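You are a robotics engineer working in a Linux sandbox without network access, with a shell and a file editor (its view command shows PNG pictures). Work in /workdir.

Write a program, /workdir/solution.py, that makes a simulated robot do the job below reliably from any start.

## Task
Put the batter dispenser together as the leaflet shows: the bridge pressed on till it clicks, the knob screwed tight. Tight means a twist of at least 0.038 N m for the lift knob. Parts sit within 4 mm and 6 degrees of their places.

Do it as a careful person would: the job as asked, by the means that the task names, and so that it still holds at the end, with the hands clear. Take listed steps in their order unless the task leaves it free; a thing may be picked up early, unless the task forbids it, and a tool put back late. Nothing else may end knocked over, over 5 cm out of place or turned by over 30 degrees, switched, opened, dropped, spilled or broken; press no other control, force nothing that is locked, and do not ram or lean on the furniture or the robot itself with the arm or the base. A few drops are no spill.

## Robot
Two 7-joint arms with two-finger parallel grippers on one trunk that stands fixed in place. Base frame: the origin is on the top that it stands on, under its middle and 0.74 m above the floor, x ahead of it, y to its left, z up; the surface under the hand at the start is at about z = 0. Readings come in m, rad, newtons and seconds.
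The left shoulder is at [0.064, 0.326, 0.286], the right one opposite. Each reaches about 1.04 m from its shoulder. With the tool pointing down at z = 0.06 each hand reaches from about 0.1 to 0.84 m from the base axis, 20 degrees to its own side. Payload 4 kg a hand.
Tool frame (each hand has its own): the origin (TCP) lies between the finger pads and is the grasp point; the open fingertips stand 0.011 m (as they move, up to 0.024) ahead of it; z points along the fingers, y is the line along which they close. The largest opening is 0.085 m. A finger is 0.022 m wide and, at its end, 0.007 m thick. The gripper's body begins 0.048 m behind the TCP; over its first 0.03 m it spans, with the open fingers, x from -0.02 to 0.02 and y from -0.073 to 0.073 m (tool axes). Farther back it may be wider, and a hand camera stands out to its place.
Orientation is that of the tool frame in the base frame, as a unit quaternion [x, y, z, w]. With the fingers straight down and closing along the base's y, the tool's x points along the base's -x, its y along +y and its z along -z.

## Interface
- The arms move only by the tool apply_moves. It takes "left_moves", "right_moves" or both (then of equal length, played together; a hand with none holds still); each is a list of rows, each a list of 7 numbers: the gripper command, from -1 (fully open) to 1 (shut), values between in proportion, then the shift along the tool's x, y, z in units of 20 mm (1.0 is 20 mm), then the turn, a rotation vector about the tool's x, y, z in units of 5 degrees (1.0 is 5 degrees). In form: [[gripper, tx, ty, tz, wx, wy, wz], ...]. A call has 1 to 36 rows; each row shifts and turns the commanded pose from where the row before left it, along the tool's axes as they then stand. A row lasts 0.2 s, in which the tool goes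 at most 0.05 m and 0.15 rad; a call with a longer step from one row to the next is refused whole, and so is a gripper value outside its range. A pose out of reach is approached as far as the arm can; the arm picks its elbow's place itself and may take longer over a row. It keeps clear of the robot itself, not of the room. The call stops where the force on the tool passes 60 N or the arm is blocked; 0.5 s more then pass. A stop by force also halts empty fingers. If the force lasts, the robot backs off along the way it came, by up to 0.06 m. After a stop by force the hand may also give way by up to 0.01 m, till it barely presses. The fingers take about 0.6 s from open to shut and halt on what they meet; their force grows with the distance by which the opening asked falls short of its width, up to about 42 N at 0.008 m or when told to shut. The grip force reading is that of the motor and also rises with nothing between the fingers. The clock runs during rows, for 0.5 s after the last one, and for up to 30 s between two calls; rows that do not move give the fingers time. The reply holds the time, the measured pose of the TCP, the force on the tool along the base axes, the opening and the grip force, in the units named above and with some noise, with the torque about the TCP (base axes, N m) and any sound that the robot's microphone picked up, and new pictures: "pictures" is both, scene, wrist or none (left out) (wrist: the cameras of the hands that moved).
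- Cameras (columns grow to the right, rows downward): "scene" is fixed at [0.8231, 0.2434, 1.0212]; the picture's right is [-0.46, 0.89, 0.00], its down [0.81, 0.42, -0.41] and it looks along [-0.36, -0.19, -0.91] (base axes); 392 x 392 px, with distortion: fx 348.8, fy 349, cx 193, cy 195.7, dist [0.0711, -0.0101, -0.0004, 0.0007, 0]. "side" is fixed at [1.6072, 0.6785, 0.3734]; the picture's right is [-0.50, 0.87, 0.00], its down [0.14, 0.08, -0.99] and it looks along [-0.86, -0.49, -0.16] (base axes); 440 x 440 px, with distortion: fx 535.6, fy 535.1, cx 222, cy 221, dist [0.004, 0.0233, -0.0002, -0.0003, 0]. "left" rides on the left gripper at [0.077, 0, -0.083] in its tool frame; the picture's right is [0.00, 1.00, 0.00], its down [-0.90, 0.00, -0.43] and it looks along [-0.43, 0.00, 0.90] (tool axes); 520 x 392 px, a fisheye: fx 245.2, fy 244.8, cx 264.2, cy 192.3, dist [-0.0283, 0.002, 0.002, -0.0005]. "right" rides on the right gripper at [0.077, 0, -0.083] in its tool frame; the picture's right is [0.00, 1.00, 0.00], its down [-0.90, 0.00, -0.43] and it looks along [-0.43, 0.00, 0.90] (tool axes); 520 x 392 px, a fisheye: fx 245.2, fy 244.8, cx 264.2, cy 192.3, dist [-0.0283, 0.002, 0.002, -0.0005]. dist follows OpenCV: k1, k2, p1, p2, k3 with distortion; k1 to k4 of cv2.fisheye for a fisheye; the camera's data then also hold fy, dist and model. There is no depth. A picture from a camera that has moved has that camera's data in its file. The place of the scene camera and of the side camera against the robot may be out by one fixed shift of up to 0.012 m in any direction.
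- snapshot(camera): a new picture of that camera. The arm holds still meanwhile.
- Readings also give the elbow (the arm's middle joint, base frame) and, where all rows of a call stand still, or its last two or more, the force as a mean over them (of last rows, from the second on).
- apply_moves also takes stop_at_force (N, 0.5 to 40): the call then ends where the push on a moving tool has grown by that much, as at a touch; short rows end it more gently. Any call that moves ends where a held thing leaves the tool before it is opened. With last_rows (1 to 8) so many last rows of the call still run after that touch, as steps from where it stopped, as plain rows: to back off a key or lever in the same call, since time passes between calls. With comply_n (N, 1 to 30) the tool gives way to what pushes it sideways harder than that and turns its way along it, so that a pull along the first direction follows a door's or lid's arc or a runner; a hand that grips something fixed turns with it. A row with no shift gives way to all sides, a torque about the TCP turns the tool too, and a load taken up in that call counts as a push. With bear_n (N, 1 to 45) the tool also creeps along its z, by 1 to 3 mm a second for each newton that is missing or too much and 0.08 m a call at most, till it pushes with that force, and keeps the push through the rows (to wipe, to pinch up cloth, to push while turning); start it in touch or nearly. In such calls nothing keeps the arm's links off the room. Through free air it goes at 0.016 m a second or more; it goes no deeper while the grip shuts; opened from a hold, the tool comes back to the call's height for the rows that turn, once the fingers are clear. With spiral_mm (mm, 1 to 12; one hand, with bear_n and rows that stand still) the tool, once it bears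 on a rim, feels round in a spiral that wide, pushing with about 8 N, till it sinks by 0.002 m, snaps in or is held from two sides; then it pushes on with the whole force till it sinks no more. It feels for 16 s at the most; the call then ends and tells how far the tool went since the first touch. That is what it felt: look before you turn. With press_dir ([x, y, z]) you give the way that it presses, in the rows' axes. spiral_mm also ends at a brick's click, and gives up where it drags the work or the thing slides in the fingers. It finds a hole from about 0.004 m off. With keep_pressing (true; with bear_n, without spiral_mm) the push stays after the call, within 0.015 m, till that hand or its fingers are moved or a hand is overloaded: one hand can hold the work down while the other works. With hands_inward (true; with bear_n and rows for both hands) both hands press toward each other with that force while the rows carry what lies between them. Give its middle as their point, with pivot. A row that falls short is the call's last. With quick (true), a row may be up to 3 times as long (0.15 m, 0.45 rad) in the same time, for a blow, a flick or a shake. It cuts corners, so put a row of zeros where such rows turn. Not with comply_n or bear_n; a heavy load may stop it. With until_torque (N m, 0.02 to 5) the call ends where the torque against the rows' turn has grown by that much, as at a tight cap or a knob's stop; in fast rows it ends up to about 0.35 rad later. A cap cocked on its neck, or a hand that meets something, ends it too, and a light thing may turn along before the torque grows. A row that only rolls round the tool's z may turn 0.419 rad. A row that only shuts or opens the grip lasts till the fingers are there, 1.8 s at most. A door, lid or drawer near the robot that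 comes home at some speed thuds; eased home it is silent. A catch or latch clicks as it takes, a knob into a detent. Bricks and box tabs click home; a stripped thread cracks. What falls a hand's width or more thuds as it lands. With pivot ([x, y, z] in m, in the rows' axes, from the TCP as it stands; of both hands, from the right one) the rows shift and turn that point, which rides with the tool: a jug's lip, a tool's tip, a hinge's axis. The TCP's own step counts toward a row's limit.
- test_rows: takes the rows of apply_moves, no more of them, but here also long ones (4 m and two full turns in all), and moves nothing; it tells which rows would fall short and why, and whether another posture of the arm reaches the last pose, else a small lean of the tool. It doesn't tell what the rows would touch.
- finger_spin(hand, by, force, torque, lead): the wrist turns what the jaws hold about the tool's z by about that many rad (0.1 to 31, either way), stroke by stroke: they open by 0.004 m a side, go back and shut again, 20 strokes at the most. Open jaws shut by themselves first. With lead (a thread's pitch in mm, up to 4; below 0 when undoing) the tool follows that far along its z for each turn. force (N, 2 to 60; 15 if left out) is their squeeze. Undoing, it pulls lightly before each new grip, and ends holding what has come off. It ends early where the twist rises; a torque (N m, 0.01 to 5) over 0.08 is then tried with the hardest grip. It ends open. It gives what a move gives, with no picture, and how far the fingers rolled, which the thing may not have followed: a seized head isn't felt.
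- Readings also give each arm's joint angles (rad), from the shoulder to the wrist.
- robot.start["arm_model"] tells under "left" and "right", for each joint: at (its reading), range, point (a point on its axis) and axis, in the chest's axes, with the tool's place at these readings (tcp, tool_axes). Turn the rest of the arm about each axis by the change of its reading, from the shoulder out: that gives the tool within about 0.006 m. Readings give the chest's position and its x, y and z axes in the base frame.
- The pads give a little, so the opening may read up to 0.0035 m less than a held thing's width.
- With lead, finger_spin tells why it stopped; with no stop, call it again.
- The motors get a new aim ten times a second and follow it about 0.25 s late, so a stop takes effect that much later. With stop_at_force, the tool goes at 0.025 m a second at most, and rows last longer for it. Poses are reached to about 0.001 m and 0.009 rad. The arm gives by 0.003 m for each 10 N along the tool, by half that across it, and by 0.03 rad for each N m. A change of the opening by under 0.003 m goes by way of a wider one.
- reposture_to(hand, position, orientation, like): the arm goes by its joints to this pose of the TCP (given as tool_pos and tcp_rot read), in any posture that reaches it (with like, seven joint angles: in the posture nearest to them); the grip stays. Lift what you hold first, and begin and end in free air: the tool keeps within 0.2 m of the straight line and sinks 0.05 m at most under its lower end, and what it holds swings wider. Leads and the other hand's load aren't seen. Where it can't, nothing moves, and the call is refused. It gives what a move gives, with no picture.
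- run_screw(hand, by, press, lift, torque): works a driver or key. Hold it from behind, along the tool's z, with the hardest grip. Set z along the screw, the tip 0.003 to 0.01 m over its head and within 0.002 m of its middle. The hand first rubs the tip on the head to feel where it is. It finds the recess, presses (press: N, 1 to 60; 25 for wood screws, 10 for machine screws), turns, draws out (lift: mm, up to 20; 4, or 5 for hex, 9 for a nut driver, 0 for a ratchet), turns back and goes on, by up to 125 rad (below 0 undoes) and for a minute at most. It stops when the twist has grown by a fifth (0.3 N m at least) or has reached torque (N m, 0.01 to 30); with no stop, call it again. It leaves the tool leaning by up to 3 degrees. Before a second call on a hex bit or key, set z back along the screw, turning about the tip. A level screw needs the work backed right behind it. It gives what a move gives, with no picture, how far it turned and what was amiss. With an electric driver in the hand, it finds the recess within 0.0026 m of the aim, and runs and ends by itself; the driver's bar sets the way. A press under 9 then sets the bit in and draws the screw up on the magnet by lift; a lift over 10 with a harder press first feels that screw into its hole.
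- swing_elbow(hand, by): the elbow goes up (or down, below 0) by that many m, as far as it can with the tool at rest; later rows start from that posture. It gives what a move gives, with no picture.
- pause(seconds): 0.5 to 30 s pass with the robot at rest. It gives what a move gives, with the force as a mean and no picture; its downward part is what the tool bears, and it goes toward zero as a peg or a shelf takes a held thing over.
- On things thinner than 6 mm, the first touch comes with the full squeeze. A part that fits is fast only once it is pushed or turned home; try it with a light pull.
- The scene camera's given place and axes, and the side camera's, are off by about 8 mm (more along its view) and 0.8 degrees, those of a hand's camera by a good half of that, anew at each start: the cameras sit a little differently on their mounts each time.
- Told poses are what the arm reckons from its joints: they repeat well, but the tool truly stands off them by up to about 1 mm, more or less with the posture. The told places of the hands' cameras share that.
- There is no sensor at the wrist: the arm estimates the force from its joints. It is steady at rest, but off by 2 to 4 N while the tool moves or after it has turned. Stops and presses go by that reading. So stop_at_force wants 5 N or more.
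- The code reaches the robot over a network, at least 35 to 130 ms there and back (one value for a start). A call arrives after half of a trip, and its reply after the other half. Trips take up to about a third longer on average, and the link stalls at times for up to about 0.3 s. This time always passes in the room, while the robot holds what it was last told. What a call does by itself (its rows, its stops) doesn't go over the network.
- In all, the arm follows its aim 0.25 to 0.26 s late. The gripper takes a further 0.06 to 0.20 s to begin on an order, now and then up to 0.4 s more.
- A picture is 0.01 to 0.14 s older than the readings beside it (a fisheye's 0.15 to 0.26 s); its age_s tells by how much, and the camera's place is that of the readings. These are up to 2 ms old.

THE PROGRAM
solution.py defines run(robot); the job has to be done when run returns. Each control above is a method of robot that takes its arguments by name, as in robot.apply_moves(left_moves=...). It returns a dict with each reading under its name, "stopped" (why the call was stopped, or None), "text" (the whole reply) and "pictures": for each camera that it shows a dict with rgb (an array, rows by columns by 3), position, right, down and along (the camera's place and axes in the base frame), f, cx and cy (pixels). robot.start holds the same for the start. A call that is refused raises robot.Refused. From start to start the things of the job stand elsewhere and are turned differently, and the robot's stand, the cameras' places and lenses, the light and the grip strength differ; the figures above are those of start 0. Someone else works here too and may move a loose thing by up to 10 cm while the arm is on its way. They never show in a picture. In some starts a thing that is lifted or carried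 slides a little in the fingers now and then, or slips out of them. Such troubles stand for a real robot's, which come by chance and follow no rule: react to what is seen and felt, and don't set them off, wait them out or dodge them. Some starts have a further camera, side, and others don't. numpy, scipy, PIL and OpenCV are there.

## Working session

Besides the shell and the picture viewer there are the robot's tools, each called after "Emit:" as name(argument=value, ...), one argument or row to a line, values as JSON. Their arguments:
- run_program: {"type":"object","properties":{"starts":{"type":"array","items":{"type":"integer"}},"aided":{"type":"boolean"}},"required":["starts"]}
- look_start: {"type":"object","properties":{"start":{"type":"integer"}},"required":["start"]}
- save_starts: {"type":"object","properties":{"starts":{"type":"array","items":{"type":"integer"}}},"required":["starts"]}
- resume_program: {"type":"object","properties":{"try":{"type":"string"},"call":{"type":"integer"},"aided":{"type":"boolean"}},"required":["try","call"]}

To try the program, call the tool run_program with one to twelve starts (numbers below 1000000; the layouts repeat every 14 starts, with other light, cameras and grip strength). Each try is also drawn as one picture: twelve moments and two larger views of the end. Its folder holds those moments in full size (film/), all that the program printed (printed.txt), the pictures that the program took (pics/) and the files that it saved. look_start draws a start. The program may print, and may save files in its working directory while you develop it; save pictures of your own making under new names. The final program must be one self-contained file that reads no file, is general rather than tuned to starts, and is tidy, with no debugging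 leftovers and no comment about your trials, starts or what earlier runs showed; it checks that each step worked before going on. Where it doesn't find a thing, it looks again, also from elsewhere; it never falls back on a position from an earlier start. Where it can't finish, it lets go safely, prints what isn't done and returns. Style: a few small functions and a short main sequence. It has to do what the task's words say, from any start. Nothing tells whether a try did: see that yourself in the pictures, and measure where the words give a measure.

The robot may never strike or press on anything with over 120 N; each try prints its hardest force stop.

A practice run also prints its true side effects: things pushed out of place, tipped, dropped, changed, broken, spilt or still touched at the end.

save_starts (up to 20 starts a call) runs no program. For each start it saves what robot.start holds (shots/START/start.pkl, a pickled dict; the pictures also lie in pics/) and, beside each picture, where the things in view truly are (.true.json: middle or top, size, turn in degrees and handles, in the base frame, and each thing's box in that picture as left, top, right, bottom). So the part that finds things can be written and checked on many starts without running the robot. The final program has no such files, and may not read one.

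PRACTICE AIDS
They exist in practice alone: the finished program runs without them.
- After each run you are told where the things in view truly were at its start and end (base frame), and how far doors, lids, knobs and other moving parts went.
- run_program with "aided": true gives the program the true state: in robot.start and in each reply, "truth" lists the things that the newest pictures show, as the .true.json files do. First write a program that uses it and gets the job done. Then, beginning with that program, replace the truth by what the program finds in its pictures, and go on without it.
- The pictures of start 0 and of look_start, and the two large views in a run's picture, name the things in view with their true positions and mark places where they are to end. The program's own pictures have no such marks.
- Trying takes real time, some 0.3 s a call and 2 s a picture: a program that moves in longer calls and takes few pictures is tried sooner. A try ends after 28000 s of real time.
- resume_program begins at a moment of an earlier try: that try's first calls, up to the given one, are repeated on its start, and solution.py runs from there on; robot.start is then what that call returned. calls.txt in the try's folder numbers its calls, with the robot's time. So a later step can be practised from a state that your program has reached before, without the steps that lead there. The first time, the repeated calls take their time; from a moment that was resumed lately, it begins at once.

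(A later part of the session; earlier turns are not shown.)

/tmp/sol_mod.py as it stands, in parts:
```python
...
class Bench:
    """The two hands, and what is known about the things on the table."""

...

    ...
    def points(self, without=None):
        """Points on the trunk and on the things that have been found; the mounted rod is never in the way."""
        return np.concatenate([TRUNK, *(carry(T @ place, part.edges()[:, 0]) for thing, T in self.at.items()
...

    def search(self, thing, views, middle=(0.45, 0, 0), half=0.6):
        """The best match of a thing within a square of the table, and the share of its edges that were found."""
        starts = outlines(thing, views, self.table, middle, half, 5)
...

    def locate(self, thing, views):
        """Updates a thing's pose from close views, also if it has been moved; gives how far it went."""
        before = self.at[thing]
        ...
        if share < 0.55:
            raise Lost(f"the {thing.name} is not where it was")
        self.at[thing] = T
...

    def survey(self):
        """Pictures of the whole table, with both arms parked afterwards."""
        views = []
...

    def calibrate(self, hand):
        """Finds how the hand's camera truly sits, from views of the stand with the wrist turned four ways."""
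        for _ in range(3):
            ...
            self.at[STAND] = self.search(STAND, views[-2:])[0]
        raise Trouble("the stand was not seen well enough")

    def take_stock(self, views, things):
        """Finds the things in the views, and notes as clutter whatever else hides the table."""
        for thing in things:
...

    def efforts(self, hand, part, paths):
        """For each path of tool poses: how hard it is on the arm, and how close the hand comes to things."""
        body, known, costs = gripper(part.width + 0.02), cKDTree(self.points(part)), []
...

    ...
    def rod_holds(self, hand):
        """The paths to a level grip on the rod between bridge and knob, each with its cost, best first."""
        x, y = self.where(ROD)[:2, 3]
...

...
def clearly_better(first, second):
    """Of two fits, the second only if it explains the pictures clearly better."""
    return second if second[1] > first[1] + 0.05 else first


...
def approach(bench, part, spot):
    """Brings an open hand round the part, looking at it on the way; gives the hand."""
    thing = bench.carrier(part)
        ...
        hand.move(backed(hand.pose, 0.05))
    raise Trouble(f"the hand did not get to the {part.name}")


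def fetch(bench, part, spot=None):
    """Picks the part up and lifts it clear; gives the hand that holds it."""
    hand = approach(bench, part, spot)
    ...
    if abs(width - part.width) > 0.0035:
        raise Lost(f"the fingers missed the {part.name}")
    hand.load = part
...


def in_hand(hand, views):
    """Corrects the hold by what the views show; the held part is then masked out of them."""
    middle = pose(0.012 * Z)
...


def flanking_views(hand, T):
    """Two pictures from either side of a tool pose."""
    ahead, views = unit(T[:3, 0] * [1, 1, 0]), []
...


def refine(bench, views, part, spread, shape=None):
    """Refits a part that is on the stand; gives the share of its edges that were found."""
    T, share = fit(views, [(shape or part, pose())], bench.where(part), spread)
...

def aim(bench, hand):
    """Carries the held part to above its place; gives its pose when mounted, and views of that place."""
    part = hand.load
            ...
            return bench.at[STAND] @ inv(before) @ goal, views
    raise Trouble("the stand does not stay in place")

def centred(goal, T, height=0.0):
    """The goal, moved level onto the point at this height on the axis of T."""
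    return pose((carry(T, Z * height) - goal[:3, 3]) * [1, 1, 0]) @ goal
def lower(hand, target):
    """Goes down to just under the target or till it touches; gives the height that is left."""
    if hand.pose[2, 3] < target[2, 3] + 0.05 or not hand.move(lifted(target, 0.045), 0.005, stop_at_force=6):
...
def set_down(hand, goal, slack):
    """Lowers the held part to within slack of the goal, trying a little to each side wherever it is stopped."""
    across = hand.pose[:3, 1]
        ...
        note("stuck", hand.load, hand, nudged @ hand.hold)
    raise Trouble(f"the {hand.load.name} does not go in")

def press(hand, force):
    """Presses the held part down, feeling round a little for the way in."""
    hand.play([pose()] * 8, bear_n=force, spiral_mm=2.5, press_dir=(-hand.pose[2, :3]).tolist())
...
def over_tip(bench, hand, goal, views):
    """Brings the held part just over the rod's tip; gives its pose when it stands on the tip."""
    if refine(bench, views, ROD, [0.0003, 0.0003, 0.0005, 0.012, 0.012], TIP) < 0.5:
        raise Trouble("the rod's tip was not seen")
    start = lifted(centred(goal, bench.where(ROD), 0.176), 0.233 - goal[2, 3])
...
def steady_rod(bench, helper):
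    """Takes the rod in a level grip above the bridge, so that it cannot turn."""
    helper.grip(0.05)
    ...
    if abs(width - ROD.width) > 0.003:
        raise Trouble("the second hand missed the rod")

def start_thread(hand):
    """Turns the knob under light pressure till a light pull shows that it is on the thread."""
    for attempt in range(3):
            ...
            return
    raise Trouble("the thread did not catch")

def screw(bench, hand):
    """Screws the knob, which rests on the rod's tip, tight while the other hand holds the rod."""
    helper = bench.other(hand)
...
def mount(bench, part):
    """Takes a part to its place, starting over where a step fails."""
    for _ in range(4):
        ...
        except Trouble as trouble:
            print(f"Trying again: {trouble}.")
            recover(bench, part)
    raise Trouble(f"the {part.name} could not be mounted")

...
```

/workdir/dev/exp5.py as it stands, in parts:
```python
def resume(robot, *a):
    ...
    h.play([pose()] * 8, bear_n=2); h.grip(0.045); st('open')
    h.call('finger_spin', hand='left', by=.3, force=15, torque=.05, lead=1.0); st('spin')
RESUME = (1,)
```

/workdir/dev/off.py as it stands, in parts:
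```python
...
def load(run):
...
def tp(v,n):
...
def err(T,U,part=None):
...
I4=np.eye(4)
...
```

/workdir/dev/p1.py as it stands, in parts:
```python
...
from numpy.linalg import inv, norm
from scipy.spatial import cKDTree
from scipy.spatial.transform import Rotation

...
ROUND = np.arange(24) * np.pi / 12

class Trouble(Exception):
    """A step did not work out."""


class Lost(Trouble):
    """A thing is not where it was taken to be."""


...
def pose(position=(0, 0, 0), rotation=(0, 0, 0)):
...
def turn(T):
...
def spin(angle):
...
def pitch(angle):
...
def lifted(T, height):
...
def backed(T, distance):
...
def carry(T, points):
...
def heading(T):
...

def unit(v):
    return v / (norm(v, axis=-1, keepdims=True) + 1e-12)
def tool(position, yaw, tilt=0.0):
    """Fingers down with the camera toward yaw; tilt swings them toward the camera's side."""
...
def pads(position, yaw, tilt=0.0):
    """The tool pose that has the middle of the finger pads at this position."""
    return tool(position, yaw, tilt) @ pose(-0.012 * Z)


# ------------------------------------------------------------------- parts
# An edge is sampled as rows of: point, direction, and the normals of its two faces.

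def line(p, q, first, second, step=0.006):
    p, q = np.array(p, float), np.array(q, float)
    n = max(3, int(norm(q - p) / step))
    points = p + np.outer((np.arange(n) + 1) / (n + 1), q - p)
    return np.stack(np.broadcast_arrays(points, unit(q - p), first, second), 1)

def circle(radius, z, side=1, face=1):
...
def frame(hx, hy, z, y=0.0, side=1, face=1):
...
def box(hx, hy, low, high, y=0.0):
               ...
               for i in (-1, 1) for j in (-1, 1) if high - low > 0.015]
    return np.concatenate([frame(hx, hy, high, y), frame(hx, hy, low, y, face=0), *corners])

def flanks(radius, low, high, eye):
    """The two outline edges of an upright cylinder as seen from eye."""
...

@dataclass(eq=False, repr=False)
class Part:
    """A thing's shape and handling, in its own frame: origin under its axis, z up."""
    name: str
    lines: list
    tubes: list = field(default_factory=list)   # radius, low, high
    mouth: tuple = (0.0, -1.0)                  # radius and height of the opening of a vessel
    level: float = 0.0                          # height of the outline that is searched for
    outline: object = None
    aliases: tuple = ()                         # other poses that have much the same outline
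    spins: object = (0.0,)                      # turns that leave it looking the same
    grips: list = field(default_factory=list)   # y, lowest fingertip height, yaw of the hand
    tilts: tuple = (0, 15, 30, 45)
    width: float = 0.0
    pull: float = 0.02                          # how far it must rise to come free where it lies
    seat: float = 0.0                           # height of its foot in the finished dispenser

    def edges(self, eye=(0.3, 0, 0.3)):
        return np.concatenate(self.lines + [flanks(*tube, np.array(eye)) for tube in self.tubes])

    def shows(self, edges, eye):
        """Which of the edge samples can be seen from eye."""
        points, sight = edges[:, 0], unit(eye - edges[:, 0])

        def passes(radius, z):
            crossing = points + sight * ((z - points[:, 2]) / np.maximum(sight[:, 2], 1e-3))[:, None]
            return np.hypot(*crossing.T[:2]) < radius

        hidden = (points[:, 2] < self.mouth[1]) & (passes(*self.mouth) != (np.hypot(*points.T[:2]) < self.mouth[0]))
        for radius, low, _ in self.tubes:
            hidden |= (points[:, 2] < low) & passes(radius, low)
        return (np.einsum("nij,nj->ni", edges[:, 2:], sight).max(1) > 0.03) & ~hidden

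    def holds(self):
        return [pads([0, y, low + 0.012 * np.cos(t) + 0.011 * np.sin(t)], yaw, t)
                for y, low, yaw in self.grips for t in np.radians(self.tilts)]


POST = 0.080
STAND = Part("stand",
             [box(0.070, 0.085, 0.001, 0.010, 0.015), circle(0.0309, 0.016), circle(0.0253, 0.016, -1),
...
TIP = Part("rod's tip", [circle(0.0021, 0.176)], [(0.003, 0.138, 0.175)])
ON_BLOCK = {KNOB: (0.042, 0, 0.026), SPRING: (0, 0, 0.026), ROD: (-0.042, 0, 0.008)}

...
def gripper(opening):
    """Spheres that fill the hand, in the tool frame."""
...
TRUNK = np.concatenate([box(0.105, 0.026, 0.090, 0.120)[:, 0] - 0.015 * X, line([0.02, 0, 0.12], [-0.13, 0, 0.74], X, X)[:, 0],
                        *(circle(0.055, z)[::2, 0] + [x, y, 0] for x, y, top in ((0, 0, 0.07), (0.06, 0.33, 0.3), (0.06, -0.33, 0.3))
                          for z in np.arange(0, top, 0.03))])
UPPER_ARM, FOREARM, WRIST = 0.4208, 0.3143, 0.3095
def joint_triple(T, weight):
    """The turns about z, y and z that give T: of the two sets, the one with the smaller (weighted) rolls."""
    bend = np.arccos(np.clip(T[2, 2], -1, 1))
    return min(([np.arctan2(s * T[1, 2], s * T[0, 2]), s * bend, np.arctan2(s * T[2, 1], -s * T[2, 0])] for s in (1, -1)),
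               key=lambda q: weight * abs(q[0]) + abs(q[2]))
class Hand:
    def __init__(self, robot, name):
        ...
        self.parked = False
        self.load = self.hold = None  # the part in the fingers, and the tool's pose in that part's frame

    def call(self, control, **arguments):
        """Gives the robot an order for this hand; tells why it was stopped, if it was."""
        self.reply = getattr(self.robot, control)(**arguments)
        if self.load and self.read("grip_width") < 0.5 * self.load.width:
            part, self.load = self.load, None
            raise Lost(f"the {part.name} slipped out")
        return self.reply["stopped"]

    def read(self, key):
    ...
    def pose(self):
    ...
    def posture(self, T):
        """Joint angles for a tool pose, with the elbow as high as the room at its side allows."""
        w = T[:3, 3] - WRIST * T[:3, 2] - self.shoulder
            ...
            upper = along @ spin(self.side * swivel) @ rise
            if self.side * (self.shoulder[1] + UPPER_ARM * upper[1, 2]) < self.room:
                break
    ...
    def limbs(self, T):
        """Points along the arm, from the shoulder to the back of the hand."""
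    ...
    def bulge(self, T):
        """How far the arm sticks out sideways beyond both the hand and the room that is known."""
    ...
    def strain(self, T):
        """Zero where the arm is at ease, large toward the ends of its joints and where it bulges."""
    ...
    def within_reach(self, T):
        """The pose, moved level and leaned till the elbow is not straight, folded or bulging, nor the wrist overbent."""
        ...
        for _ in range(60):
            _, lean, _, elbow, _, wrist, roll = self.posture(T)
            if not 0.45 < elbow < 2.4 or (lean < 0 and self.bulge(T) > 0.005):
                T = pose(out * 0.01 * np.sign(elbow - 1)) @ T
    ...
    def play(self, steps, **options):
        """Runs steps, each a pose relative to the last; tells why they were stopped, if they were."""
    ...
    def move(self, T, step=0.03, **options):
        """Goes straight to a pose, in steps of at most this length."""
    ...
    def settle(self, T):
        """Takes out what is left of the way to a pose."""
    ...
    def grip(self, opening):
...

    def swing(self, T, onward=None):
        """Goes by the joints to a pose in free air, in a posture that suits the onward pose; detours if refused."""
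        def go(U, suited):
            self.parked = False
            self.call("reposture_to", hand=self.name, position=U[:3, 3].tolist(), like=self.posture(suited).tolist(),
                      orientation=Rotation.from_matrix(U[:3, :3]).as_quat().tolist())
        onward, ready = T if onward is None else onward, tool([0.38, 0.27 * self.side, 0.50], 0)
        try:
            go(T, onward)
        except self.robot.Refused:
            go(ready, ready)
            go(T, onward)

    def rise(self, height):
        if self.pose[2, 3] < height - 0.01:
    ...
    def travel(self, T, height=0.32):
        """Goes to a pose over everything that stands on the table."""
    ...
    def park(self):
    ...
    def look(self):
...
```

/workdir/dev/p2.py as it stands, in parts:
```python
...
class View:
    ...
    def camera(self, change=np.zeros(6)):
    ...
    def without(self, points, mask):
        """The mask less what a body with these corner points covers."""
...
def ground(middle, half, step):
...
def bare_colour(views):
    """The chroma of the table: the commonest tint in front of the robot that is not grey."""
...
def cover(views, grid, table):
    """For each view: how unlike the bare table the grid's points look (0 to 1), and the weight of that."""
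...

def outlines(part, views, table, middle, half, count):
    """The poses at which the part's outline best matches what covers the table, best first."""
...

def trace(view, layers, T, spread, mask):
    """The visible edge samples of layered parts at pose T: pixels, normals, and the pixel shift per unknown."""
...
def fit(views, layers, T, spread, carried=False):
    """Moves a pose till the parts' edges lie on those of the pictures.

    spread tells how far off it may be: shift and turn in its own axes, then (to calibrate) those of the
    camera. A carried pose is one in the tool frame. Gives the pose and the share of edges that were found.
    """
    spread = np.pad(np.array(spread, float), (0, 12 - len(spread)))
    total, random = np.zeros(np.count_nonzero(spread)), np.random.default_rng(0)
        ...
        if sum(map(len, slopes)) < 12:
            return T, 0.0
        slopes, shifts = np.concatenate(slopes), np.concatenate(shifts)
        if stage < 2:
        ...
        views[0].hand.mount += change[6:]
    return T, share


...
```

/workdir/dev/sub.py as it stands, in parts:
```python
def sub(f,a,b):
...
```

```bash
cd /workdir/dev; for r in 018_start23 018_start27 021_start27; do echo "#### $r"; ./dv $r 230 | grep -v -e calibrate -e stock | head -24; done; grep -h refine ../runs/01[678]*/dev.txt | grep -v '#[0-9]* [0-9]*s' | cut -c1-100
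```

```text
#### 018_start23
== cup from call 55
plan cup left cost 2.5 tilt 0
locate cup #61 v16 0.81 err(0.8 0.6 0.0) tilt 0.0/0
locate cup #64 v17 0.80 err(0.7 -1.1 0.0) tilt 0.0/0
plan cup left cost 1.5 tilt 0
locate cup #72 v18 0.76 err(0.3 0.1 0.0) tilt 0.0/0
locate cup #75 v19 0.85 err(0.3 0.1 0.0) tilt 0.0/0
gripped cup #80 207s l [ 0.1785 -0.1353  0.0323] F [0.5 0.6 1.1] w 0.0493 29.8 true [0.177, -0.135, 0.015] [0.0, 0.03] -26.0 0
   #85 224s apply_moves gripped cup heard: thud | stopped in row 4 (left hand): the held thing left the tool; the commanded pose is now the measured one
PRINT Trying again: the cup slipped out.
Traceback (most recent call last):
  File "solution.py", line 932, in mount
    goal = insert(bench, hand)
  File "solution.py", line 867, in insert
    goal, views = aim(bench, hand)
  File "solution.py", line 769, in aim
    hand.travel(hand.within_reach(hover), 0.31 + hand.hold[2, 3])
  File "solution.py", line 334, in travel
    return self.move(T, stop_at_force=12)
  File "solution.py", line 300, in move
    return self.play([inv(a) @ b for a, b in zip(path, path[1:])], **options)
  File "solution.py", line 291, in play
    if self.call("apply_moves", **{f"{self.name}_moves": rows[i:i + 36]}, **options):
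  File "solution.py", line 236, in call
#### 018_start27
== cup from call 67
plan cup right cost 1.5 tilt 0
locate cup #73 v20 0.86 err(-0.5 -1.4 0.0) tilt 0.0/0
locate cup #76 v21 0.99 err(-0.4 -0.6 0.0) tilt 0.0/0
plan cup right cost 0.5 tilt 0
locate cup #84 v22 0.91 err(-0.8 -1.5 0.0) tilt 0.0/0
locate cup #87 v23 0.80 err(-0.9 -1.0 0.0) tilt 0.0/0
gripped cup #92 258s r [0.3749 0.1075 0.0323] F [ 0.5 -1.3 -0.8] w 0.0496 20.6 true [0.376, 0.107, 0.015] [0.0, 0.03] -79.0 0
in hand cup #103 v25 0.75 err(-1.4 -0.5 0.9) tilt 0.6/1 d [-0.3  0.4 -0.3] [-0.  -0.2  0. ]
locate stand #103 v25 0.93 err(-0.4 -0.7 0.0 0.6d) tilt 0.0/0
   #106 287s apply_moves locate stand TOUCH 24
down cup #106 287s r [0.4842 0.0216 0.0454] F [ 1.8 -1.   1.2] w 0.0496 20.7 true [0.485, 0.022, 0.028] [0.012, 0.044] -77.0 2 off [-0.1  0.2  1.7]
refine cup #116 v27 0.77 err(-0.6 0.6 -1.3) tilt 0.7/2
== hoop from call 116
plan hoop right cost 0.0 tilt 0
locate hoop #123 v28 0.88 err(-0.5 0.5 0.0 0.6d) tilt 0.0/0
locate hoop #126 v29 0.87 err(-0.3 0.7 0.0 0.7d) tilt 0.0/0
gripped hoop #131 328s r [0.6318 0.0454 0.0361] F [-0.1 -0.8  0.5] w 0.0279 20.9 true [0.693, 0.057, 0.017] [0.0, 0.034] 101.0 0
in hand hoop #142 v31 0.82 err(-0.4 1.0 0.8 0.9d) tilt 0.2/0 d [ 0.6 -0.1  0.2] [ 0.  -0.2 -0.3]
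locate stand #142 v31 0.82 err(-0.6 -0.3 0.0 0.2d) tilt 0.0/0
down hoop #145 354s r [ 0.4291 -0.0365  0.1758] F [-3.   1.3  2. ] w 0.0279 20.7 true [0.473, 0.009, 0.157] [0.14, 0.175] 136.0 0 off [0.  0.2 0.6]
refine hoop #155 v33 0.83 err(-0.5 -0.3 1.3 0.5d) tilt 0.8/1
== hopper from call 155
plan hopper right cost 1.4 tilt 15
#### 021_start27
== cup from call 55
plan cup right cost 1.5 tilt 0
locate cup #61 v16 0.85 err(-0.6 -1.4 0.0) tilt 0.0/0
locate cup #64 v17 0.83 err(-0.9 -1.4 0.0) tilt 0.0/0
gripped cup #69 204s r [0.2962 0.1301 0.0323] F [-0.7  0.1 -0.3] M 0.000 w 0.0499 20.8 true [0.297, 0.13, 0.015] [0.0, 0.03] -70.0 0
   #71 207s apply_moves gripped cup stopped in row 3 (right hand): the held thing left the tool; the commanded pose is now the measured one
PRINT Trying again: the cup slipped out.
Traceback (most recent call last):
  File "solution.py", line 953, in mount
    hand = fetch(bench, part)
  File "solution.py", line 730, in fetch
    hand.move(hand.within_reach(backed(hand.pose, 0.06)))
  File "solution.py", line 303, in move
    return self.play([inv(a) @ b for a, b in zip(path, path[1:])], **options)
  File "solution.py", line 294, in play
    if self.call("apply_moves", **{f"{self.name}_moves": rows[i:i + 36]}, **options):
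  File "solution.py", line 236, in call
    raise Lost(f"the {part.name} slipped out")
<run_path>.Lost: the cup slipped out
During handling of the above exception, another exception occurred:
Traceback (most recent call last):
  File "solution.py", line 1051, in run
    try: resume(SPY[0], *RESUME) if RESUME else _run(SPY[0])
  File "solution.py", line 971, in run
refine cup #93 v21 0.91 err(0.3 1.4 -0.3) tilt 0.3/0
refine hoop #131 v27 0.92 err(0.1 1.1 0.7 -0.4d) tilt 0.8/1
refine hoop #156 v31 0.91 err(0.7 1.7 0.5 -1.1d) tilt 0.9/1
refine hopper #169 v33 0.86 err(0.5 1.0 1.4) tilt 0.9/1
refine hopper #193 v37 0.92 err(1.1 1.4 1.1) tilt 1.1/1
refine rod #205 v39 0.82 err(-0.3 0.6 1.7) tilt 1.4/1
refine rod #228 v43 0.76 err(-0.5 0.7 1.7) tilt 1.2/1
refine spring #240 v45 0.80 err(0.0 0.4 0.2) tilt 0.1/1
refine hopper #264 v49 0.86 err(0.0 0.4 1.4) tilt 1.3/1
refine rod #264 v49 0.74 err(-0.2 0.8 1.7) tilt 0.6/1
refine bridge #277 v51 0.89 err(0.1 0.6 1.2 -0.5d) tilt 0.2/1
refine rod #302 v55 0.86 err(-1.6 1.1 1.6) tilt 1.0/1
refine cup #93 v21 0.89 err(1.1 -0.7 -0.2) tilt 0.5/0
refine hoop #132 v27 0.90 err(1.4 -1.4 0.7 -0.7d) tilt 0.8/1
refine hoop #158 v31 0.90 err(1.7 -1.4 0.8 -0.9d) tilt 0.8/1
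refine hopper #171 v33 0.93 err(1.3 -0.9 1.3) tilt 0.9/1
refine hopper #197 v37 0.94 err(1.6 -0.9 1.2) tilt 1.0/1
refine rod #209 v39 0.80 err(0.4 -0.5 1.5) tilt 1.1/1
refine rod #235 v43 0.69 err(-0.7 0.0 1.7) tilt 1.0/1
refine spring #251 v45 0.75 err(0.6 -2.0 -0.9) tilt 0.5/1
refine hopper #277 v49 0.77 err(-0.1 -0.8 1.5) tilt 1.2/1
refine rod #277 v49 0.78 err(-0.3 -0.7 2.0) tilt 0.7/1
refine bridge #291 v51 0.87 err(-0.2 -0.9 1.3 0.3d) tilt 0.2/1
refine rod #316 v55 0.90 err(0.1 -0.2 2.1) tilt 1.2/1
refine knob #351 v58 0.75 err(-0.2 -0.2 1.0) tilt 0.6/1
refine cup #104 v25 0.94 err(-0.2 -0.2 -2.0) tilt 0.4/0
refine hoop #141 v31 0.92 err(-0.4 0.0 -0.0 0.0d) tilt 0.6/1
refine hoop #168 v35 0.84 err(1.3 0.6 0.4 0.5d) tilt 0.5/1
refine hopper #181 v37 0.87 err(0.8 0.8 0.9) tilt 0.7/1
refine hopper #207 v41 0.86 err(1.1 1.2 1.2) tilt 0.9/1
refine rod #219 v43 0.81 err(1.2 1.0 1.9) tilt 1.0/1
refine rod #244 v47 0.81 err(1.2 0.8 2.0) tilt 1.0/1
refine rod #263 v49 0.74 err(0.1 0.6 2.2) tilt 1.0/1
refine spring #281 v51 0.47 err(7.0 -14.6 54.0) tilt 0.1/30
refine hopper #308 v55 0.87 err(-1.2 0.4 0.5) tilt 1.1/1
refine rod #308 v55 0.86 err(-0.3 0.5 1.5) tilt 0.9/1
refine bridge #323 v57 0.88 err(-0.2 0.6 -0.0 -0.3d) tilt 0.2/1
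refine rod #349 v61 0.95 err(0.6 2.2 1.6) tilt 1.0/1
refine bridge #358 v62 0.71 err(-1.5 0.4 0.6 3.1d) tilt 0.2/1
refine cup #116 v27 0.77 err(-0.6 0.6 -1.3) tilt 0.7/2
refine hoop #155 v33 0.83 err(-0.5 -0.3 1.3 0.5d) tilt 0.8/1
```

```bash
cd /workdir/dev; cat t11.py; echo ---; cat t12.py; echo ---; cat t4.py; echo ---; cat t5.py; echo ---; cat t8.py; ls ../runs/014_start0 ../runs/015_start2; cp p1.py p1.bak; cp p2.py p2.bak; cp p3.py p3.bak
```

```text
from off import *
for run in sys.argv[1:]:
    hands,V=load(run); b=Bench(type('R',(),dict(start={}))); b.table=bare_colour(V[:8]); U=tp(V[7],'stand')
    for name,vs in (('survey',V[:8]),('cal4',V[8:12]),('cal2',V[10:12])):
        t0=time.time(); starts=outlines(STAND,vs,b.table,(0.45,0,0),0.6,4)
        out=[]
        for sc,T in starts:
            f=[fit(vs,[(STAND,I4)],T@al,leeway(STAND,.008)) for al in (I4,*STAND.aliases)]
            k=int(np.argmax([x[1] for x in f])); out.append('%.2f[%s]%s'%(sc,' '.join('%.2f'%x[1] for x in f),err(f[k][0],U,STAND) if norm((f[k][0]-U)[:3,3])<.05 else ''))
        print(run,name,' | '.join(out),'%.1fs'%(time.time()-t0),flush=True)
---
from off import *
import sol_mod, itertools
mounts=pickle.load(open('/tmp/mounts.pkl','rb'))
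runs=[f'014_start{s}' for s in (0,1,2,3,5,7,9,10,11,12)]+['016_start4','017_start2','018_start14','018_start15','018_start23','018_start27']
D=[]
for run in runs:
    hands,V=load(run); n=6 if run<'015' else 8
    D.append((run,V[:n],V[n:n+4],bare_colour(V[:n]),V[n+3]))
def peaks(part,cov,grid,inner,outer):
    step=.004; patch=ground([0,0],.152,step); yaws=np.arange(0,2*np.pi,np.pi/24 if len(part.spins)<3 else 7); sc=[]
    for yaw in yaws:
        ins=np.float32(part.outline(*np.moveaxis(carry(spin(-yaw),patch),-1,0)[:2]))
        d=lambda k:cv2.dilate(ins,cv2.getStructuringElement(cv2.MORPH_ELLIPSE,(k,k)))
        ar=d(outer)-d(inner); sc.append(cv2.filter2D(cov,-1,ins/ins.sum()-ar/ar.sum()))
    return np.max(sc,0),yaws[np.argmax(sc,0)]
for part in (STAND,BLOCK,CUP,HOOP,HOPPER,BRIDGE):
    res={}
    for run,sv,cal,table,last in D:
        if part.name not in last.truth: continue
        U=tp(last,part.name); grid=ground((.45,0),.6,.004)+Z*part.level
        col,w=top_view(sv+(cal if part is not STAND else []),grid); proj=col@table/(table@table); near=norm((grid-U[:3,3])[...,:2],axis=-1)
        for a in (2,1.5,1.25):
            cov=np.float32(((np.clip(a-2.5*proj,0,1)*w).sum(0)+.05)/(w.sum(0)+.1))
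            for io in ((1,9),(3,11),(5,13)):
                best,yaw=peaks(part,cov,grid,*io); m=near<(.045 if part is STAND else .02); c=np.unravel_index(np.where(m,best,-1).argmax(),best.shape)
                per=np.pi if part is not HOOP else 2*np.pi
                dy=abs((yaw[c]-heading(U)+per/2)%per-per/2)*(len(part.spins)<3)
                res.setdefault((a,io),[]).append((best[c]-best[near>.1].max(),np.degrees(dy)))
    for k,r in res.items():
        r=np.array(r); print(part.name,k,'margin min %.2f med %.2f neg %d'%(r[:,0].min(),np.median(r[:,0]),(r[:,0]<0).sum()),'yaw max %.0f'%r[:,1].max(),flush=True)
---
from off import *
import t5
mounts=pickle.load(open('/tmp/mounts.pkl','rb'))
import json
def truth(s):
    T={}
    for f in glob.glob(f'/workdir/shots/{s}/pics/*.true.json'):
        for t in json.load(open(f))['things']: T[{'bracket':'hoop'}.get(t['name'].split()[-1],t['name'].split()[-1])]=t
    return T
for s in [int(a) for a in sys.argv[1:]] or (0,1,2,3,5,7,9,10,11,12):
    t0=time.time(); hands,V=load(f'014_start{s}'); sv=V[:14]
    for h in hands.values(): h.mount=mounts[s,h.name]
    b=Bench(type('R',(),dict(start={}))); b.table=bare_colour(sv[:6])
    for p in (STAND,BLOCK,CUP,HOOP,HOPPER,BRIDGE): b.at[p]=tp(sv[-1],p.name)
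    b.take_stock(sv,()); out=f'{s:2d} room %.2f %.2f'%(b.hands[0].room,b.hands[1].room)
    for p in (CUP,HOOP,HOPPER,ROD,SPRING,BRIDGE,KNOB):
        c,h,H,T=b.plan(p); G=b.seat(h,p,H)
        out+=' | %s %s t%.0f %.0f/%.0f'%(p.name,h.name[0],np.degrees(np.arccos(-.99999*H[2,2])),c-G[0],G[0])
        b.forget(p); b.riders[STAND][p]=lifted(I4,p.seat)
    for g in b.hands:
        c,(_,_,T)=b.rod_holds(g)[0]; out+=' | help %s %.0f %.0f'%(g.name[0],c,np.degrees(np.arctan2(*T[1::-1,2])))
    print(out,flush=True)
---
from off import *
def calib(run):
    hands,V=load(run)
    for h,vs in ((hands['left'],V[8:12]),(hands['right'],V[12:16])):
        S,q=fit(vs,[(STAND,I4)],tp(vs[0],'stand'),leeway(STAND,.004)+[.004,.004]+[.008]*4); print(h.name,q,err(S,tp(vs[0],'stand')),(h.mount*1000).round(1))
    for v in V[16:]:
        keep=v.hand.reply; v.hand.reply=v.reply; w=View(v.hand,v.lens); v.clear=v.free=w.clear; v.hand.reply=keep
    return hands,V
if __name__=='__main__':
    hands,V=calib('015_start2')
    ims=[]
    for i in (28,29,30,31):
        v=V[i]; print(v.truth['hopper'])
        ims.append(overlay(v,[(HOPPER,I4)],tp(v,'hopper')@pose([0,0,0]),size=780,pad=10))
    show(ims,2)
---
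from off import *
import t5
def notes(run): return pickle.load(open(f'/workdir/runs/{run}/notes.pkl','rb'))
def crop(v,P,r=60,size=480):
    u=v.project(np.array([P]))[0]; s=size/(2*r)
    M=np.array([[s,0,(.5-u[0]+r)*s-.5],[0,s,(.5-u[1]+r)*s-.5]])
    return cv2.warpAffine((255*(v.lens['rgb']/255)**.75).astype(np.uint8),M,(size,size),flags=cv2.INTER_CUBIC)
if __name__=='__main__':
    hands,V=t5.calib('016_start4'); N=notes('016_start4'); ims=[]
    for tag,name,i,a in N:
        if tag=='in hand' and name in('knob','spring','rod','bridge'):
            P=dict(knob=KNOB,spring=SPRING,rod=ROD,bridge=BRIDGE)[name]
            ims+=[crop(V[i],carry(V[i].tool,Z*.015),70),overlay(V[i],[(P,I4)],a[0],size=480,pad=25)]
        if tag=='refine' and name=='rod' and i>40:
            ims+=[overlay(V[j],[(TIP,I4)],a[0],size=480,pad=25) for j in(i-1,i)]
    show(ims,4)
../runs/014_start0:
calls.txt
film
film.png
log.pkl
pics
printed.txt
solution.py

../runs/015_start2:
calls.txt
dev.txt
film
film.png
log.pkl
notes.pkl
pics
printed.txt
solution.py
```

```bash
cd /workdir/dev; python - <<'E'
from sub import sub
f='p1.py'
sub(f,'''from scipy.spatial import cKDTree
''','''from scipy.spatial import Delaunay, cKDTree
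''')
sub(f,'''class Trouble(Exception):
    """A step did not work out."""


class Lost(Trouble):
    """A thing is not where it was taken to be."""
''','''class Trouble(Exception):
    """A step did not work out, and may be tried again."""


class Failure(Exception):
    """The job cannot go on."""
''')
sub(f,'''def unit(v):''','''def lean(T):
    return np.arccos(np.clip(T[2, 2], -1, 1))


def unit(v):''')
sub(f,'''    return tool(position, yaw, tilt) @ pose(-0.012 * Z)
''','''    return tool(position, yaw, tilt) @ pose(-0.012 * Z)


def overhang(tilt):
    """How far the fingers reach down below the middle of their pads."""
    return 0.012 * np.cos(tilt) + 0.011 * abs(np.sin(tilt))


def lying(height, degrees):
    return pose(Z * height) @ pitch(np.radians(degrees))
''')
s=open(f).read()
a=s.index('@dataclass'); b=s.index('ON_BLOCK =')
s=s[:a]+'''@dataclass(eq=False, repr=False)
class Part:
    """A thing's shape and handling, in its own frame: origin under its axis, z up."""
    name: str
    lines: list
    tubes: list = field(default_factory=list)   # radius, low, high
    mouth: tuple = (0.0, -1.0)                  # radius and height of the opening of a vessel
    hole: float = 0.0                           # radius within which the table shows through
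    rests: tuple = (lying(0, 0),)               # the ways it can lie on the table, most upright first
    aliases: tuple = ()                         # other poses that have much the same outline
    spins: object = (0.0,)                      # turns that leave it looking the same
    grips: list = field(default_factory=list)   # y, lowest fingertip height, yaw of the hand
    tilts: tuple = (0, 15, 30, 45)
    waist: float = 0.0                          # height at which it is taken once it has tipped over
    width: float = 0.0
    pull: float = 0.02                          # how far it must rise to come free where it lies
    seat: float = 0.0                           # height of its foot in the finished dispenser

    def edges(self, eye=(0.3, 0, 0.3)):
        return np.concatenate(self.lines + [flanks(*tube, np.array(eye)) for tube in self.tubes])

    def shows(self, edges, eye):
        """Which of the edge samples can be seen from eye."""
        points, sight = edges[:, 0], unit(eye - edges[:, 0])

        def passes(radius, z):
            crossing = points + sight * ((z - points[:, 2]) / np.maximum(sight[:, 2], 1e-3))[:, None]
            return np.hypot(*crossing.T[:2]) < radius

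        hidden = (points[:, 2] < self.mouth[1]) & (passes(*self.mouth) != (np.hypot(*points.T[:2]) < self.mouth[0]))
        for radius, low, _ in self.tubes:
            hidden |= (points[:, 2] < low) & passes(radius, low)
        return (np.einsum("nij,nj->ni", edges[:, 2:], sight).max(1) > 0.03) & ~hidden

    def hides(self, T, grid):
        """Which points of a level grid the part hides from above."""
        corners = carry(T, np.r_[self.edges()[:, 0], [0 * Z]])[:, :2]
        return (Delaunay(corners).find_simplex(grid[..., :2]) >= 0) & (norm(grid, axis=-1) >= self.hole)

    def alike(self, T):
        return [T @ spin(angle) for angle in self.spins]

    def holds(self, T):
        """Tool poses, in its own frame, by which the part can be taken where it stands or lies."""
        if lean(T) < 0.7:
            return [pads([0, y, low + overhang(t)], yaw, t) for y, low, yaw in self.grips for t in np.radians(self.tilts)]
        rest = pose(Z * T[2, 3]) @ pitch(lean(T))
        return [inv(rest) @ pads([x, y, max(z, 0.001 + overhang(t))], yaw, t)
                for x, y, z in carry(rest, np.array([[0, grip[0], self.waist] for grip in self.grips]))
                for yaw in (0, np.pi) for t in np.radians((-35, -20, 0, 20, 45, 55))]


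POST = 0.080
STAND = Part("stand",
             [box(0.070, 0.085, 0.001, 0.010, 0.015), circle(0.0309, 0.016), circle(0.0253, 0.016, -1),
              box(0.0117, 0.0117, 0.012, 0.140, POST), frame(0.0052, 0.0052, 0.1785, POST)],
             aliases=tuple(pose(Y * 0.015, Z * angle) @ pose(Y * -0.015) for angle in ROUND[6::6]))
BLOCK = Part("block", [box(0.0649, 0.0298, 0, 0.026)], aliases=(spin(np.pi),))
CUP = Part("cup", [circle(0.0247, 0.030), circle(0.0247, 0, face=-1), circle(0.0238, 0.001, -1)], [(0.0247, 0, 0.030)],
           mouth=(0.0243, 0.030), rests=(lying(0, 0), lying(0.0247, 90), lying(0.030, 180)),
           spins=ROUND, grips=[(0, 0.008, 0)], waist=0.019, width=0.050, seat=0.012)
HOOP = Part("hoop",
            [circle(0.059, 0.010), circle(0.051, 0.010, -1), circle(0.059, 0.002, face=-1), circle(0.051, 0.002, -1, -1),
             box(0.014, 0.014, 0, 0.034, POST), frame(0.0074, 0.0074, 0.034, POST, -1)],
            hole=0.050, aliases=tuple(map(spin, (-0.4, -0.2, 0.2, 0.4))),
            grips=[(POST, 0.011, yaw) for yaw in ROUND[::6]], width=0.028, seat=0.140)
HOPPER = Part("hopper", [circle(0.051, 0.120), circle(0.049, 0.120, -1), circle(0.0576, 0.097),
                         circle(0.013, 0.0205), circle(0.0055, 0.0205, -1)],
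              mouth=(0.050, 0.120), rests=(lying(0, 0), lying(0.008, 63)),
              spins=ROUND, grips=[(-0.050, 0.102, 0), (0.050, 0.102, 0)], tilts=(0, 15, 30, 45, 55),
              waist=0.117, width=0.005, pull=0.11, seat=0.053)
ROD = Part("rod", [circle(0.002, 0.176), circle(0.008, 0.078), circle(0.011, 0.019)], [(0.003, 0.080, 0.175)],
           rests=(lying(0.012, 93),), spins=ROUND, grips=[(0, 0.130, 0)], waist=0.145, width=0.006, pull=0.04, seat=0.057)
SPRING = Part("spring", [circle(0.006, 0.037), circle(0.006, 0, face=-1)], [(0.006, 0, 0.037)],
              rests=(lying(0, 0), lying(0.006, 90)),
              spins=ROUND, grips=[(0, 0.022, 0)], waist=0.026, width=0.012, pull=0.04, seat=0.135)
BRIDGE = Part("bridge", [frame(0.0557, 0.009, 0.016), circle(0.011, 0.027), circle(0.0033, 0.027, -1)], [(0.011, 0.016, 0.027)],
              spins=(0, np.pi), grips=[(0, 0.006, 0), (0, 0.0175, np.pi / 2)], width=0.021, seat=0.164)
KNOB = Part("knob", [circle(0.012, 0.028), circle(0.0147, 0.0244), circle(0.0147, 0.013, face=-1), circle(0.009, 0, face=-1)],
            [(0.0147, 0.013, 0.0244)], rests=(lying(0, 0), lying(0.0147, 90), lying(0.028, 180)),
            spins=ROUND, grips=[(0, 0.010, 0)], waist=0.019, width=0.030, seat=0.225)
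TIP = Part("rod's tip", [circle(0.0021, 0.176)], [(0.003, 0.138, 0.175)])
ORDER = (CUP, HOOP, HOPPER, ROD, SPRING, BRIDGE, KNOB)
'''+s[b:]
s=s.replace('frame(hx, hy, low, y, face=0)','frame(hx, hy, low, y, face=-1)')
open(f,'w').write(s)
sub(f,'''    bend = np.arccos(np.clip(T[2, 2], -1, 1))
    return min(([np.arctan2(s * T[1, 2], s * T[0, 2]), s * bend,''','''    return min(([np.arctan2(s * T[1, 2], s * T[0, 2]), s * lean(T),''')
sub(f,'''        self.load = self.hold = None  # the part in the fingers, and the tool's pose in that part's frame
''','''        self.load = self.hold = None  # the part in the fingers, and the tool's pose in that part's frame
        self.said = ""                # the replies since the part was taken
''')
sub(f,'''        if self.load and self.read("grip_width") < 0.5 * self.load.width:
            part, self.load = self.load, None
            raise Lost(f"the {part.name} slipped out")
''','''        self.said += self.reply["text"]
        if self.load and (self.read("grip_width") < 0.5 * self.load.width or "left the tool" in self.reply["text"]):
            part, self.load = self.load, None
            raise Trouble(f"the {part.name} slipped out")
''')
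sub(f,'''        """Joint angles for a tool pose, with the elbow as high as the room at its side allows."""''','''        """Joint angles for a tool pose with the elbow up; for a level tool, as high as the room at its side allows."""''')
sub(f,'''            if self.side * (self.shoulder[1] + UPPER_ARM * upper[1, 2]) < self.room:''','''            if T[2, 2] < -0.5 or self.side * (self.shoulder[1] + UPPER_ARM * upper[1, 2]) < self.room:''')
sub(f,'''            _, lean, _, elbow, _, wrist, roll = self.posture(T)
            if not 0.45 < elbow < 2.4 or (lean < 0 and self.bulge(T) > 0.005):''','''            _, shoulder, _, elbow, _, wrist, roll = self.posture(T)
            if not 0.45 < elbow < 2.4 or (shoulder < 0 and self.bulge(T) > 0.005):''')
s=open(f).read()
a=s.index('    def swing('); b=s.index('    def rise(')
s=s[:a]+'''    def swing(self, T, onward=None):
        """Goes by the joints to a pose in free air, in a posture that suits the onward pose; detours if refused."""
        goal, ready = (T, T if onward is None else onward), tool([0.38, 0.27 * self.side, 0.50], 0)
        self.parked = False
        for route in ([goal], [(ready, ready), goal]):
            with suppress(self.robot.Refused):
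                for U, suited in route:
                    self.call("reposture_to", hand=self.name, position=U[:3, 3].tolist(), like=self.posture(suited).tolist(),
                              orientation=Rotation.from_matrix(U[:3, :3]).as_quat().tolist())
                return
        raise Trouble(f"the {self.name} arm found no way")

'''+s[b:]
open(f,'w').write(s)

f='p2.py'
s=open(f).read()
a=s.index('def outlines('); b=s.index('def trace(')
s=s[:a]+'''def outlines(part, rest, views, table, middle, half, count):
    """The poses at which the outline of the part, so resting, best matches what covers the table, best first."""
    step = 0.004
    points = carry(rest, part.edges()[:, 0])
    rest = pose(-points.mean(0) * [1, 1, 0] * (lean(rest) > 0)) @ rest
    grid = ground(middle, half + 0.12, step) + Z * np.median(points[:, 2])
    covered, weights = cover(views, grid, table)
    covered = np.float32(((covered * weights).sum(0) + 0.05) / (weights.sum(0) + 0.1))
    patch = ground([0, 0], 0.152, step)
    yaws = np.arange(0, 2 * np.pi, np.pi / 24 if has_heading(part, rest) else 7)
    scores = []
    for yaw in yaws:
        inside = np.float32(part.hides(spin(yaw) @ rest, patch))
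        blurred, wider = (cv2.dilate(inside, cv2.getStructuringElement(cv2.MORPH_ELLIPSE, (n, n))) for n in (5, 13))
        around = wider - blurred
        scores.append(cv2.filter2D(covered, -1, inside / inside.sum() - around / around.sum()))
    best, choice = np.max(scores, 0), np.argmax(scores, 0)
    best[abs(grid - middle)[..., :2].max(-1) > half] = -1
    found = []
    for _ in range(count):
        cell = np.unravel_index(best.argmax(), best.shape)
        found.append((best[cell], pose(grid[cell] * [1, 1, 0], Z * yaws[choice[cell]]) @ rest))
        best[norm(grid - grid[cell], axis=-1) < 0.05] = -1
    return found


def has_heading(part, T):
    """Whether a turn about the vertical changes how the part looks."""
    return len(part.spins) < 3 or abs(T[2, 2]) < 0.8


'''+s[b:]
open(f,'w').write(s)
sub(f,'''    spread tells how far off it may be: shift and turn in its own axes, then (to calibrate) those of the
    camera. A carried pose is one in the tool frame. Gives the pose and the share of edges that were found.
    """
''','''    spread tells how far off it may be: its shift and turn, then (to calibrate) those of the camera.
    A carried pose is one in the tool frame. Gives the pose and the share of edges that were found.
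    """
    attitude = pose(rotation=turn(T))
    T, layers = pose(T[:3, 3]), [(part, attitude @ place) for part, place in layers]
''')
sub(f,"            return T, 0.0\n","            return T @ attitude, 0.0\n")
sub(f,"    return T, share\n","    return T @ attitude, share\n")
E
cat > p3.py <<'E'


# ------------------------------------------------------------------- bench

class Bench:
    """The two hands, and what is known about the things on the table."""

    def __init__(self, robot):
        self.hands = [Hand(robot, "left"), Hand(robot, "right")]
        self.at = {}
        self.riders = {STAND: {}, BLOCK: {part: pose(place) for part, place in ON_BLOCK.items()}}
        self.missing = {}             # things to be looked for, and about where they were last
        self.fallen = set()
        self.setbacks = 0
        self.random = np.random.default_rng(0)
        self.table = self.clutter = None

    def other(self, hand):
        return self.hands[hand is self.hands[0]]

    def holder(self):
        return next((hand for hand in self.hands if hand.load), None)

    def carrier(self, part):
        return next((base for base, riders in self.riders.items() if part in riders), part)

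    def forget(self, part):
        for places in (self.at, self.missing, *self.riders.values()):
            places.pop(part, None)

    def where(self, part):
        base = self.carrier(part)
        return self.at[base] @ self.riders.get(base, {}).get(part, pose())

    def layers(self, thing):
        return [(thing, pose()), *self.riders.get(thing, {}).items()]

    def points(self, *without):
        """Points on the trunk and on the things that have been found; the mounted rod is never in the way."""
        return np.concatenate([TRUNK, *(carry(T @ place, part.edges()[:, 0]) for thing, T in self.at.items()
                                        for part, place in self.layers(thing)
                                        if part not in without and (thing, part) != (STAND, ROD))])

    def search(self, thing, views, middle=(0.45, 0, 0), half=0.6):
        """The best match of a thing within a square of the table, and the share of its edges that were found."""
        starts = [(score - 0.2 * (lean(rest) > 3), T) for rest in (thing.rests if thing in self.fallen else [pose()])
                  for score, T in outlines(thing, rest, views, self.table, middle, half, 5)]
        starts += [(score, T @ alias) for score, T in starts for alias in thing.aliases]
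        fits = [(score, *fit(views, self.layers(thing), T, leeway(thing, T, 0.008))) for score, T in starts]
        return max(fits, key=lambda f: 0.5 * f[0] + f[2])[1:]

    def search_near(self, part, views, guesses):
        """The best match of a part that may lie askew on other things, near one of some poses."""
        spread = np.array([0.008, 0.008, 0.004, 0.06, 0.06, 0.15 * has_heading(part, pose())])
        starts = [pose(shake[:3]) @ T @ pose(rotation=shake[3:])
                  for T in guesses for shake in (0 * spread, *self.random.normal(size=(7, 6)) * spread * [2, 2, 1, 1, 1, 1])]
        return max((fit(views, self.layers(part), T, spread) for T in starts), key=lambda f: f[1])

    def locate(self, thing, views):
        """Updates a thing's pose from close views, also if it has been moved; gives how far it went."""
        before = self.at[thing]
        T, share = fit(views, self.layers(thing), before, leeway(thing, before, 0.003))
        if share < 0.85:
            T, share = clearly_better((T, share), self.search(thing, views, before[:3, 3], 0.14))
        note("locate", thing, T, share)
        if share < 0.55:
            self.missing[thing] = before
            raise Trouble(f"the {thing.name} is not where it was")
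        self.at[thing] = T
        return norm((T - before)[:3, 3]) + 0.1 * norm((T - before)[:3, 2])

    def survey(self):
        """Pictures of the whole table, with both arms parked afterwards."""
        views = []
        for hand in self.hands:
            hand.rise(0.32)
            for yaw, tilt in ((2.1, 0), (0, 0), (0, 0.7), (-1.6, 0.3)):
                hand.swing(tool([0.38 + 0.1 * tilt, (0.22 + 0.12 * tilt) * hand.side, 0.5], yaw * hand.side, tilt))
                views.append(hand.look())
            hand.park()
        self.table = bare_colour(views)
        return views

    def calibrate(self, hand):
        """Finds how the hand's camera truly sits, from views of the stand with the wrist turned four ways."""
        for _ in range(3):
            middle = carry(self.at[STAND], np.array([0, 0.015, 0.30]))
            azimuth, views = np.arctan2(*(middle - hand.shoulder)[1::-1]), []
            for angle in (-2.4, -0.8, 0.8, 2.4):
                hand.swing(hand.within_reach(tool(middle, azimuth + angle * hand.side)))
                views.append(hand.look())
            hand.mount[:] = 0
            T, share = fit(views, self.layers(STAND), self.at[STAND], [0.004, 0.004, 0, 0, 0, 0.08, 0.004, 0.004] + [0.008] * 4)
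            note("calibrate", STAND, T, share)
            if share > 0.8:
                self.at[STAND] = T
                hand.park()
                return views
            hand.mount[:] = 0
            self.at[STAND] = self.search(STAND, views[-2:])[0]
        raise Trouble("the stand was not seen well enough")

    def take_stock(self, views, things):
        """Finds the things in the views, and notes as clutter whatever else hides the table."""
        for thing in things:
            self.at[thing], share = self.search(thing, views)
            note("stock", thing, self.at[thing], share)
        grid = ground([0.45, 0], 0.8, 0.01)
        covered, weights = cover(views, grid, self.table)
        bare = ((covered < 0.5) & (weights > 0)).any(0)
        beyond = grid[0, bare[abs(grid[:, 0, 0] - 0.15) < 0.2].mean(0) < 0.3, 1]
        for hand in self.hands:
            hand.room = max(hand.room, min(abs(beyond[beyond * hand.side > 0.33]), default=0.8) - 0.095)
        cells = grid[~bare]
        cells = cells[cKDTree(self.points()[:, :2]).query(cells[:, :2])[0] > 0.035]
        self.clutter = cKDTree(np.concatenate([cells + Z * z for z in np.arange(0.02, 0.27, 0.04)]))

    def efforts(self, hand, part, paths):
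        """For each path of tool poses: how hard it is on the arm, and how close the hand comes to things."""
        body, known, costs = gripper(part.width + 0.02), cKDTree(self.points(part)), []
        margin = np.minimum(2 * body[:, 3] - 0.015, 0.03)
        for path in paths:
            cost = 1000 * ((carry(path[0], body[:, :3])[:, 2] < body[:, 3]).any() or path[0][2, 2] > 0.1)
            cost = cost or hand.strain(path[0]) + hand.strain(path[-1]) + 20 * (1 + path[0][2, 2])
            for T in path if cost < 100 else ():
                for tree, weight in ((known, 3), (self.clutter, 0.5)):
                    gaps = tree.query(carry(T, body[:, :3]), distance_upper_bound=0.1)[0] - body[:, 3]
                    cost += weight * (np.clip(1 - gaps / margin, 0, 2) ** 3).sum()
            costs.append(cost if cost < 100 else cost + 1000)
        return np.array(costs) + self.random.uniform(0, 4 * self.setbacks, len(costs))

    def easiest(self, hand, part, poses, hold, rise, back=0.0):
        """Among these poses of the part, the one that suits the hand best, with its cost."""
        costs = self.efforts(hand, part, [[T @ hold, *(backed(lifted(T @ hold, rise * f), back * f) for f in (0.3, 0.6, 1)),
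                                           lifted(T @ hold, rise)] for T in poses])
        return costs.min(), poses[costs.argmin()]

    def seat(self, hand, part, hold):
        return self.easiest(hand, part, part.alike(lifted(self.at[STAND], part.seat)), hold, max(0.06, 0.2 - part.seat))

    def rod_holds(self, hand):
        """The paths to a level grip on the rod between bridge and knob, each with its cost, best first."""
        x, y = self.where(ROD)[:2, 3]
        poses = [pads([x, y, 0.207], yaw, np.pi / 2) for yaw in ROUND]
        paths = [[lifted(backed(T, 0.10), 0.06), backed(T, 0.06), T] for T in poses]
        other_arm = cKDTree(self.other(hand).limbs(tool([x, y, 0.25], 0)))
        gaps = np.array([other_arm.query(np.concatenate([hand.limbs(T) for T in path]))[0].min() for path in paths])
        costs = self.efforts(hand, ROD, paths) + 2000 * np.maximum(0.16 - gaps, 0)
        return sorted(zip(costs, paths), key=lambda choice: choice[0])

    def spots(self, part, rest):
        """Poses of the part, so resting, on a clear place that both hands reach."""
        cells = ground([0.35, 0], 0.25, 0.01).reshape(-1, 3)
        room = cKDTree(np.r_[self.points(part), self.clutter.data][:, :2]).query(cells[:, :2])[0]
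        spot = pose(cells[np.argmax(np.minimum(room, 0.12) - 0.1 * norm(cells - [0.32, 0, 0], axis=1))])
        return [spot @ spin(yaw) @ rest @ spin(angle) for yaw in ROUND for angle in part.spins[::12]]

    def plan(self, part, spots=None):
        """The best way to take the part to its seat, or to one of some spots: cost, hand, hold and the part's pose."""
        choices, place, screwing = [], self.where(part), part is KNOB and not spots
        for hand in self.hands:
            extra = hand.parked + (max(0, self.rod_holds(self.other(hand))[0][0] - 20) if screwing else 0)
            for hold in part.holds(place)[:1 if screwing else None]:
                cost, T = self.easiest(hand, part, part.alike(place), hold, part.pull, 0.08)
                cost += (self.easiest(hand, part, spots, hold, 0.08) if spots else self.seat(hand, part, hold))[0]
                choices.append((cost + extra, hand, hold, T))
        note("plan", part, choices)
        return min(choices, key=lambda choice: choice[0])


def clearly_better(first, second):
    """Of two fits, the second only if it explains the pictures clearly better."""
    return second if second[1] > first[1] + 0.05 else first


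def leeway(thing, T, shift):
    """How far off the pose of a thing on the table may be."""
    return [shift, shift, 0.004 * (thing is HOPPER), 0, 0, 20 * shift * has_heading(thing, T)]


# ----------------------------------------------------------------- looking

def flanking_views(hand, T, height=0.32):
    """Two pictures from either side of a tool pose."""
    ahead = unit(T[:3, 0] * [1, 1, 0])
    first, second = (hand.within_reach(pose(side * np.cross(Z, ahead) - 0.03 * ahead + 0.01 * Z) @ T) for side in (-0.06, 0.06))
    hand.travel(first, height)
    views = [hand.look()]
    hand.move(second)
    return views + [hand.look()]


def overhead_views(bench, T):
    """Two pictures from above a place, by an empty hand that reaches it."""
    hand = min(bench.hands, key=lambda hand: norm(T[:2, 3] - hand.shoulder[:2]) + 0.25 * hand.parked)
    bench.other(hand).park()
    hand.rise(0.32)
    hand.grip(0.085)
    azimuth = np.arctan2(*(T[:3, 3] - hand.shoulder)[1::-1])
    return flanking_views(hand, tool([*T[:2, 3], 0.31], azimuth + 0.5 * bench.random.normal() * bool(bench.setbacks)))


def in_hand(hand, views):
    """Corrects the hold by what the views show; the held part is then masked out of them."""
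    middle = pose(0.012 * Z)
    layers = [(hand.load, inv(hand.hold @ middle))]
    T, share = clearly_better(*(fit(views, layers, middle, [x, 0.001, z, 0.005, tilt, 0.005], carried=True)
                                for x, z, tilt in ((0.001, 0.0003, 0.008), (0.004, 0.004, 0.08))))
    hand.hold = inv(T @ layers[0][1])
    note("in hand", hand.load, views[-1].tool @ inv(hand.hold), share, T)
    for view in views:
        view.free = view.without(carry(view.tool @ inv(hand.hold), hand.load.edges()[:, 0]), view.clear)


def refine(bench, views, part, spread, shape=None):
    """Refits a part that is on the stand; gives the share of its edges that were found."""
    T, share = fit(views, [(shape or part, pose())], bench.where(part), spread)
    note("refine", part, T, share)
    if share > 0.5:
        bench.riders[STAND][part] = inv(bench.at[STAND]) @ T
    return share


def on_seat(bench, thing, T):
    off = inv(lifted(bench.at[STAND], thing.seat)) @ T
    return thing in ORDER and norm(off[:3, 3]) < 0.006 and lean(off) < 0.08


def find(bench, thing, placed=False):
    """Looks where a thing has got to: on its seat, under where it was last, and then all over the table."""
    last = bench.missing[thing]
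    views = overhead_views(bench, last)
    seats = thing.alike(lifted(bench.at[STAND], thing.seat)) if thing in ORDER and norm((last - bench.at[STAND])[:2, 3]) < 0.12 else []
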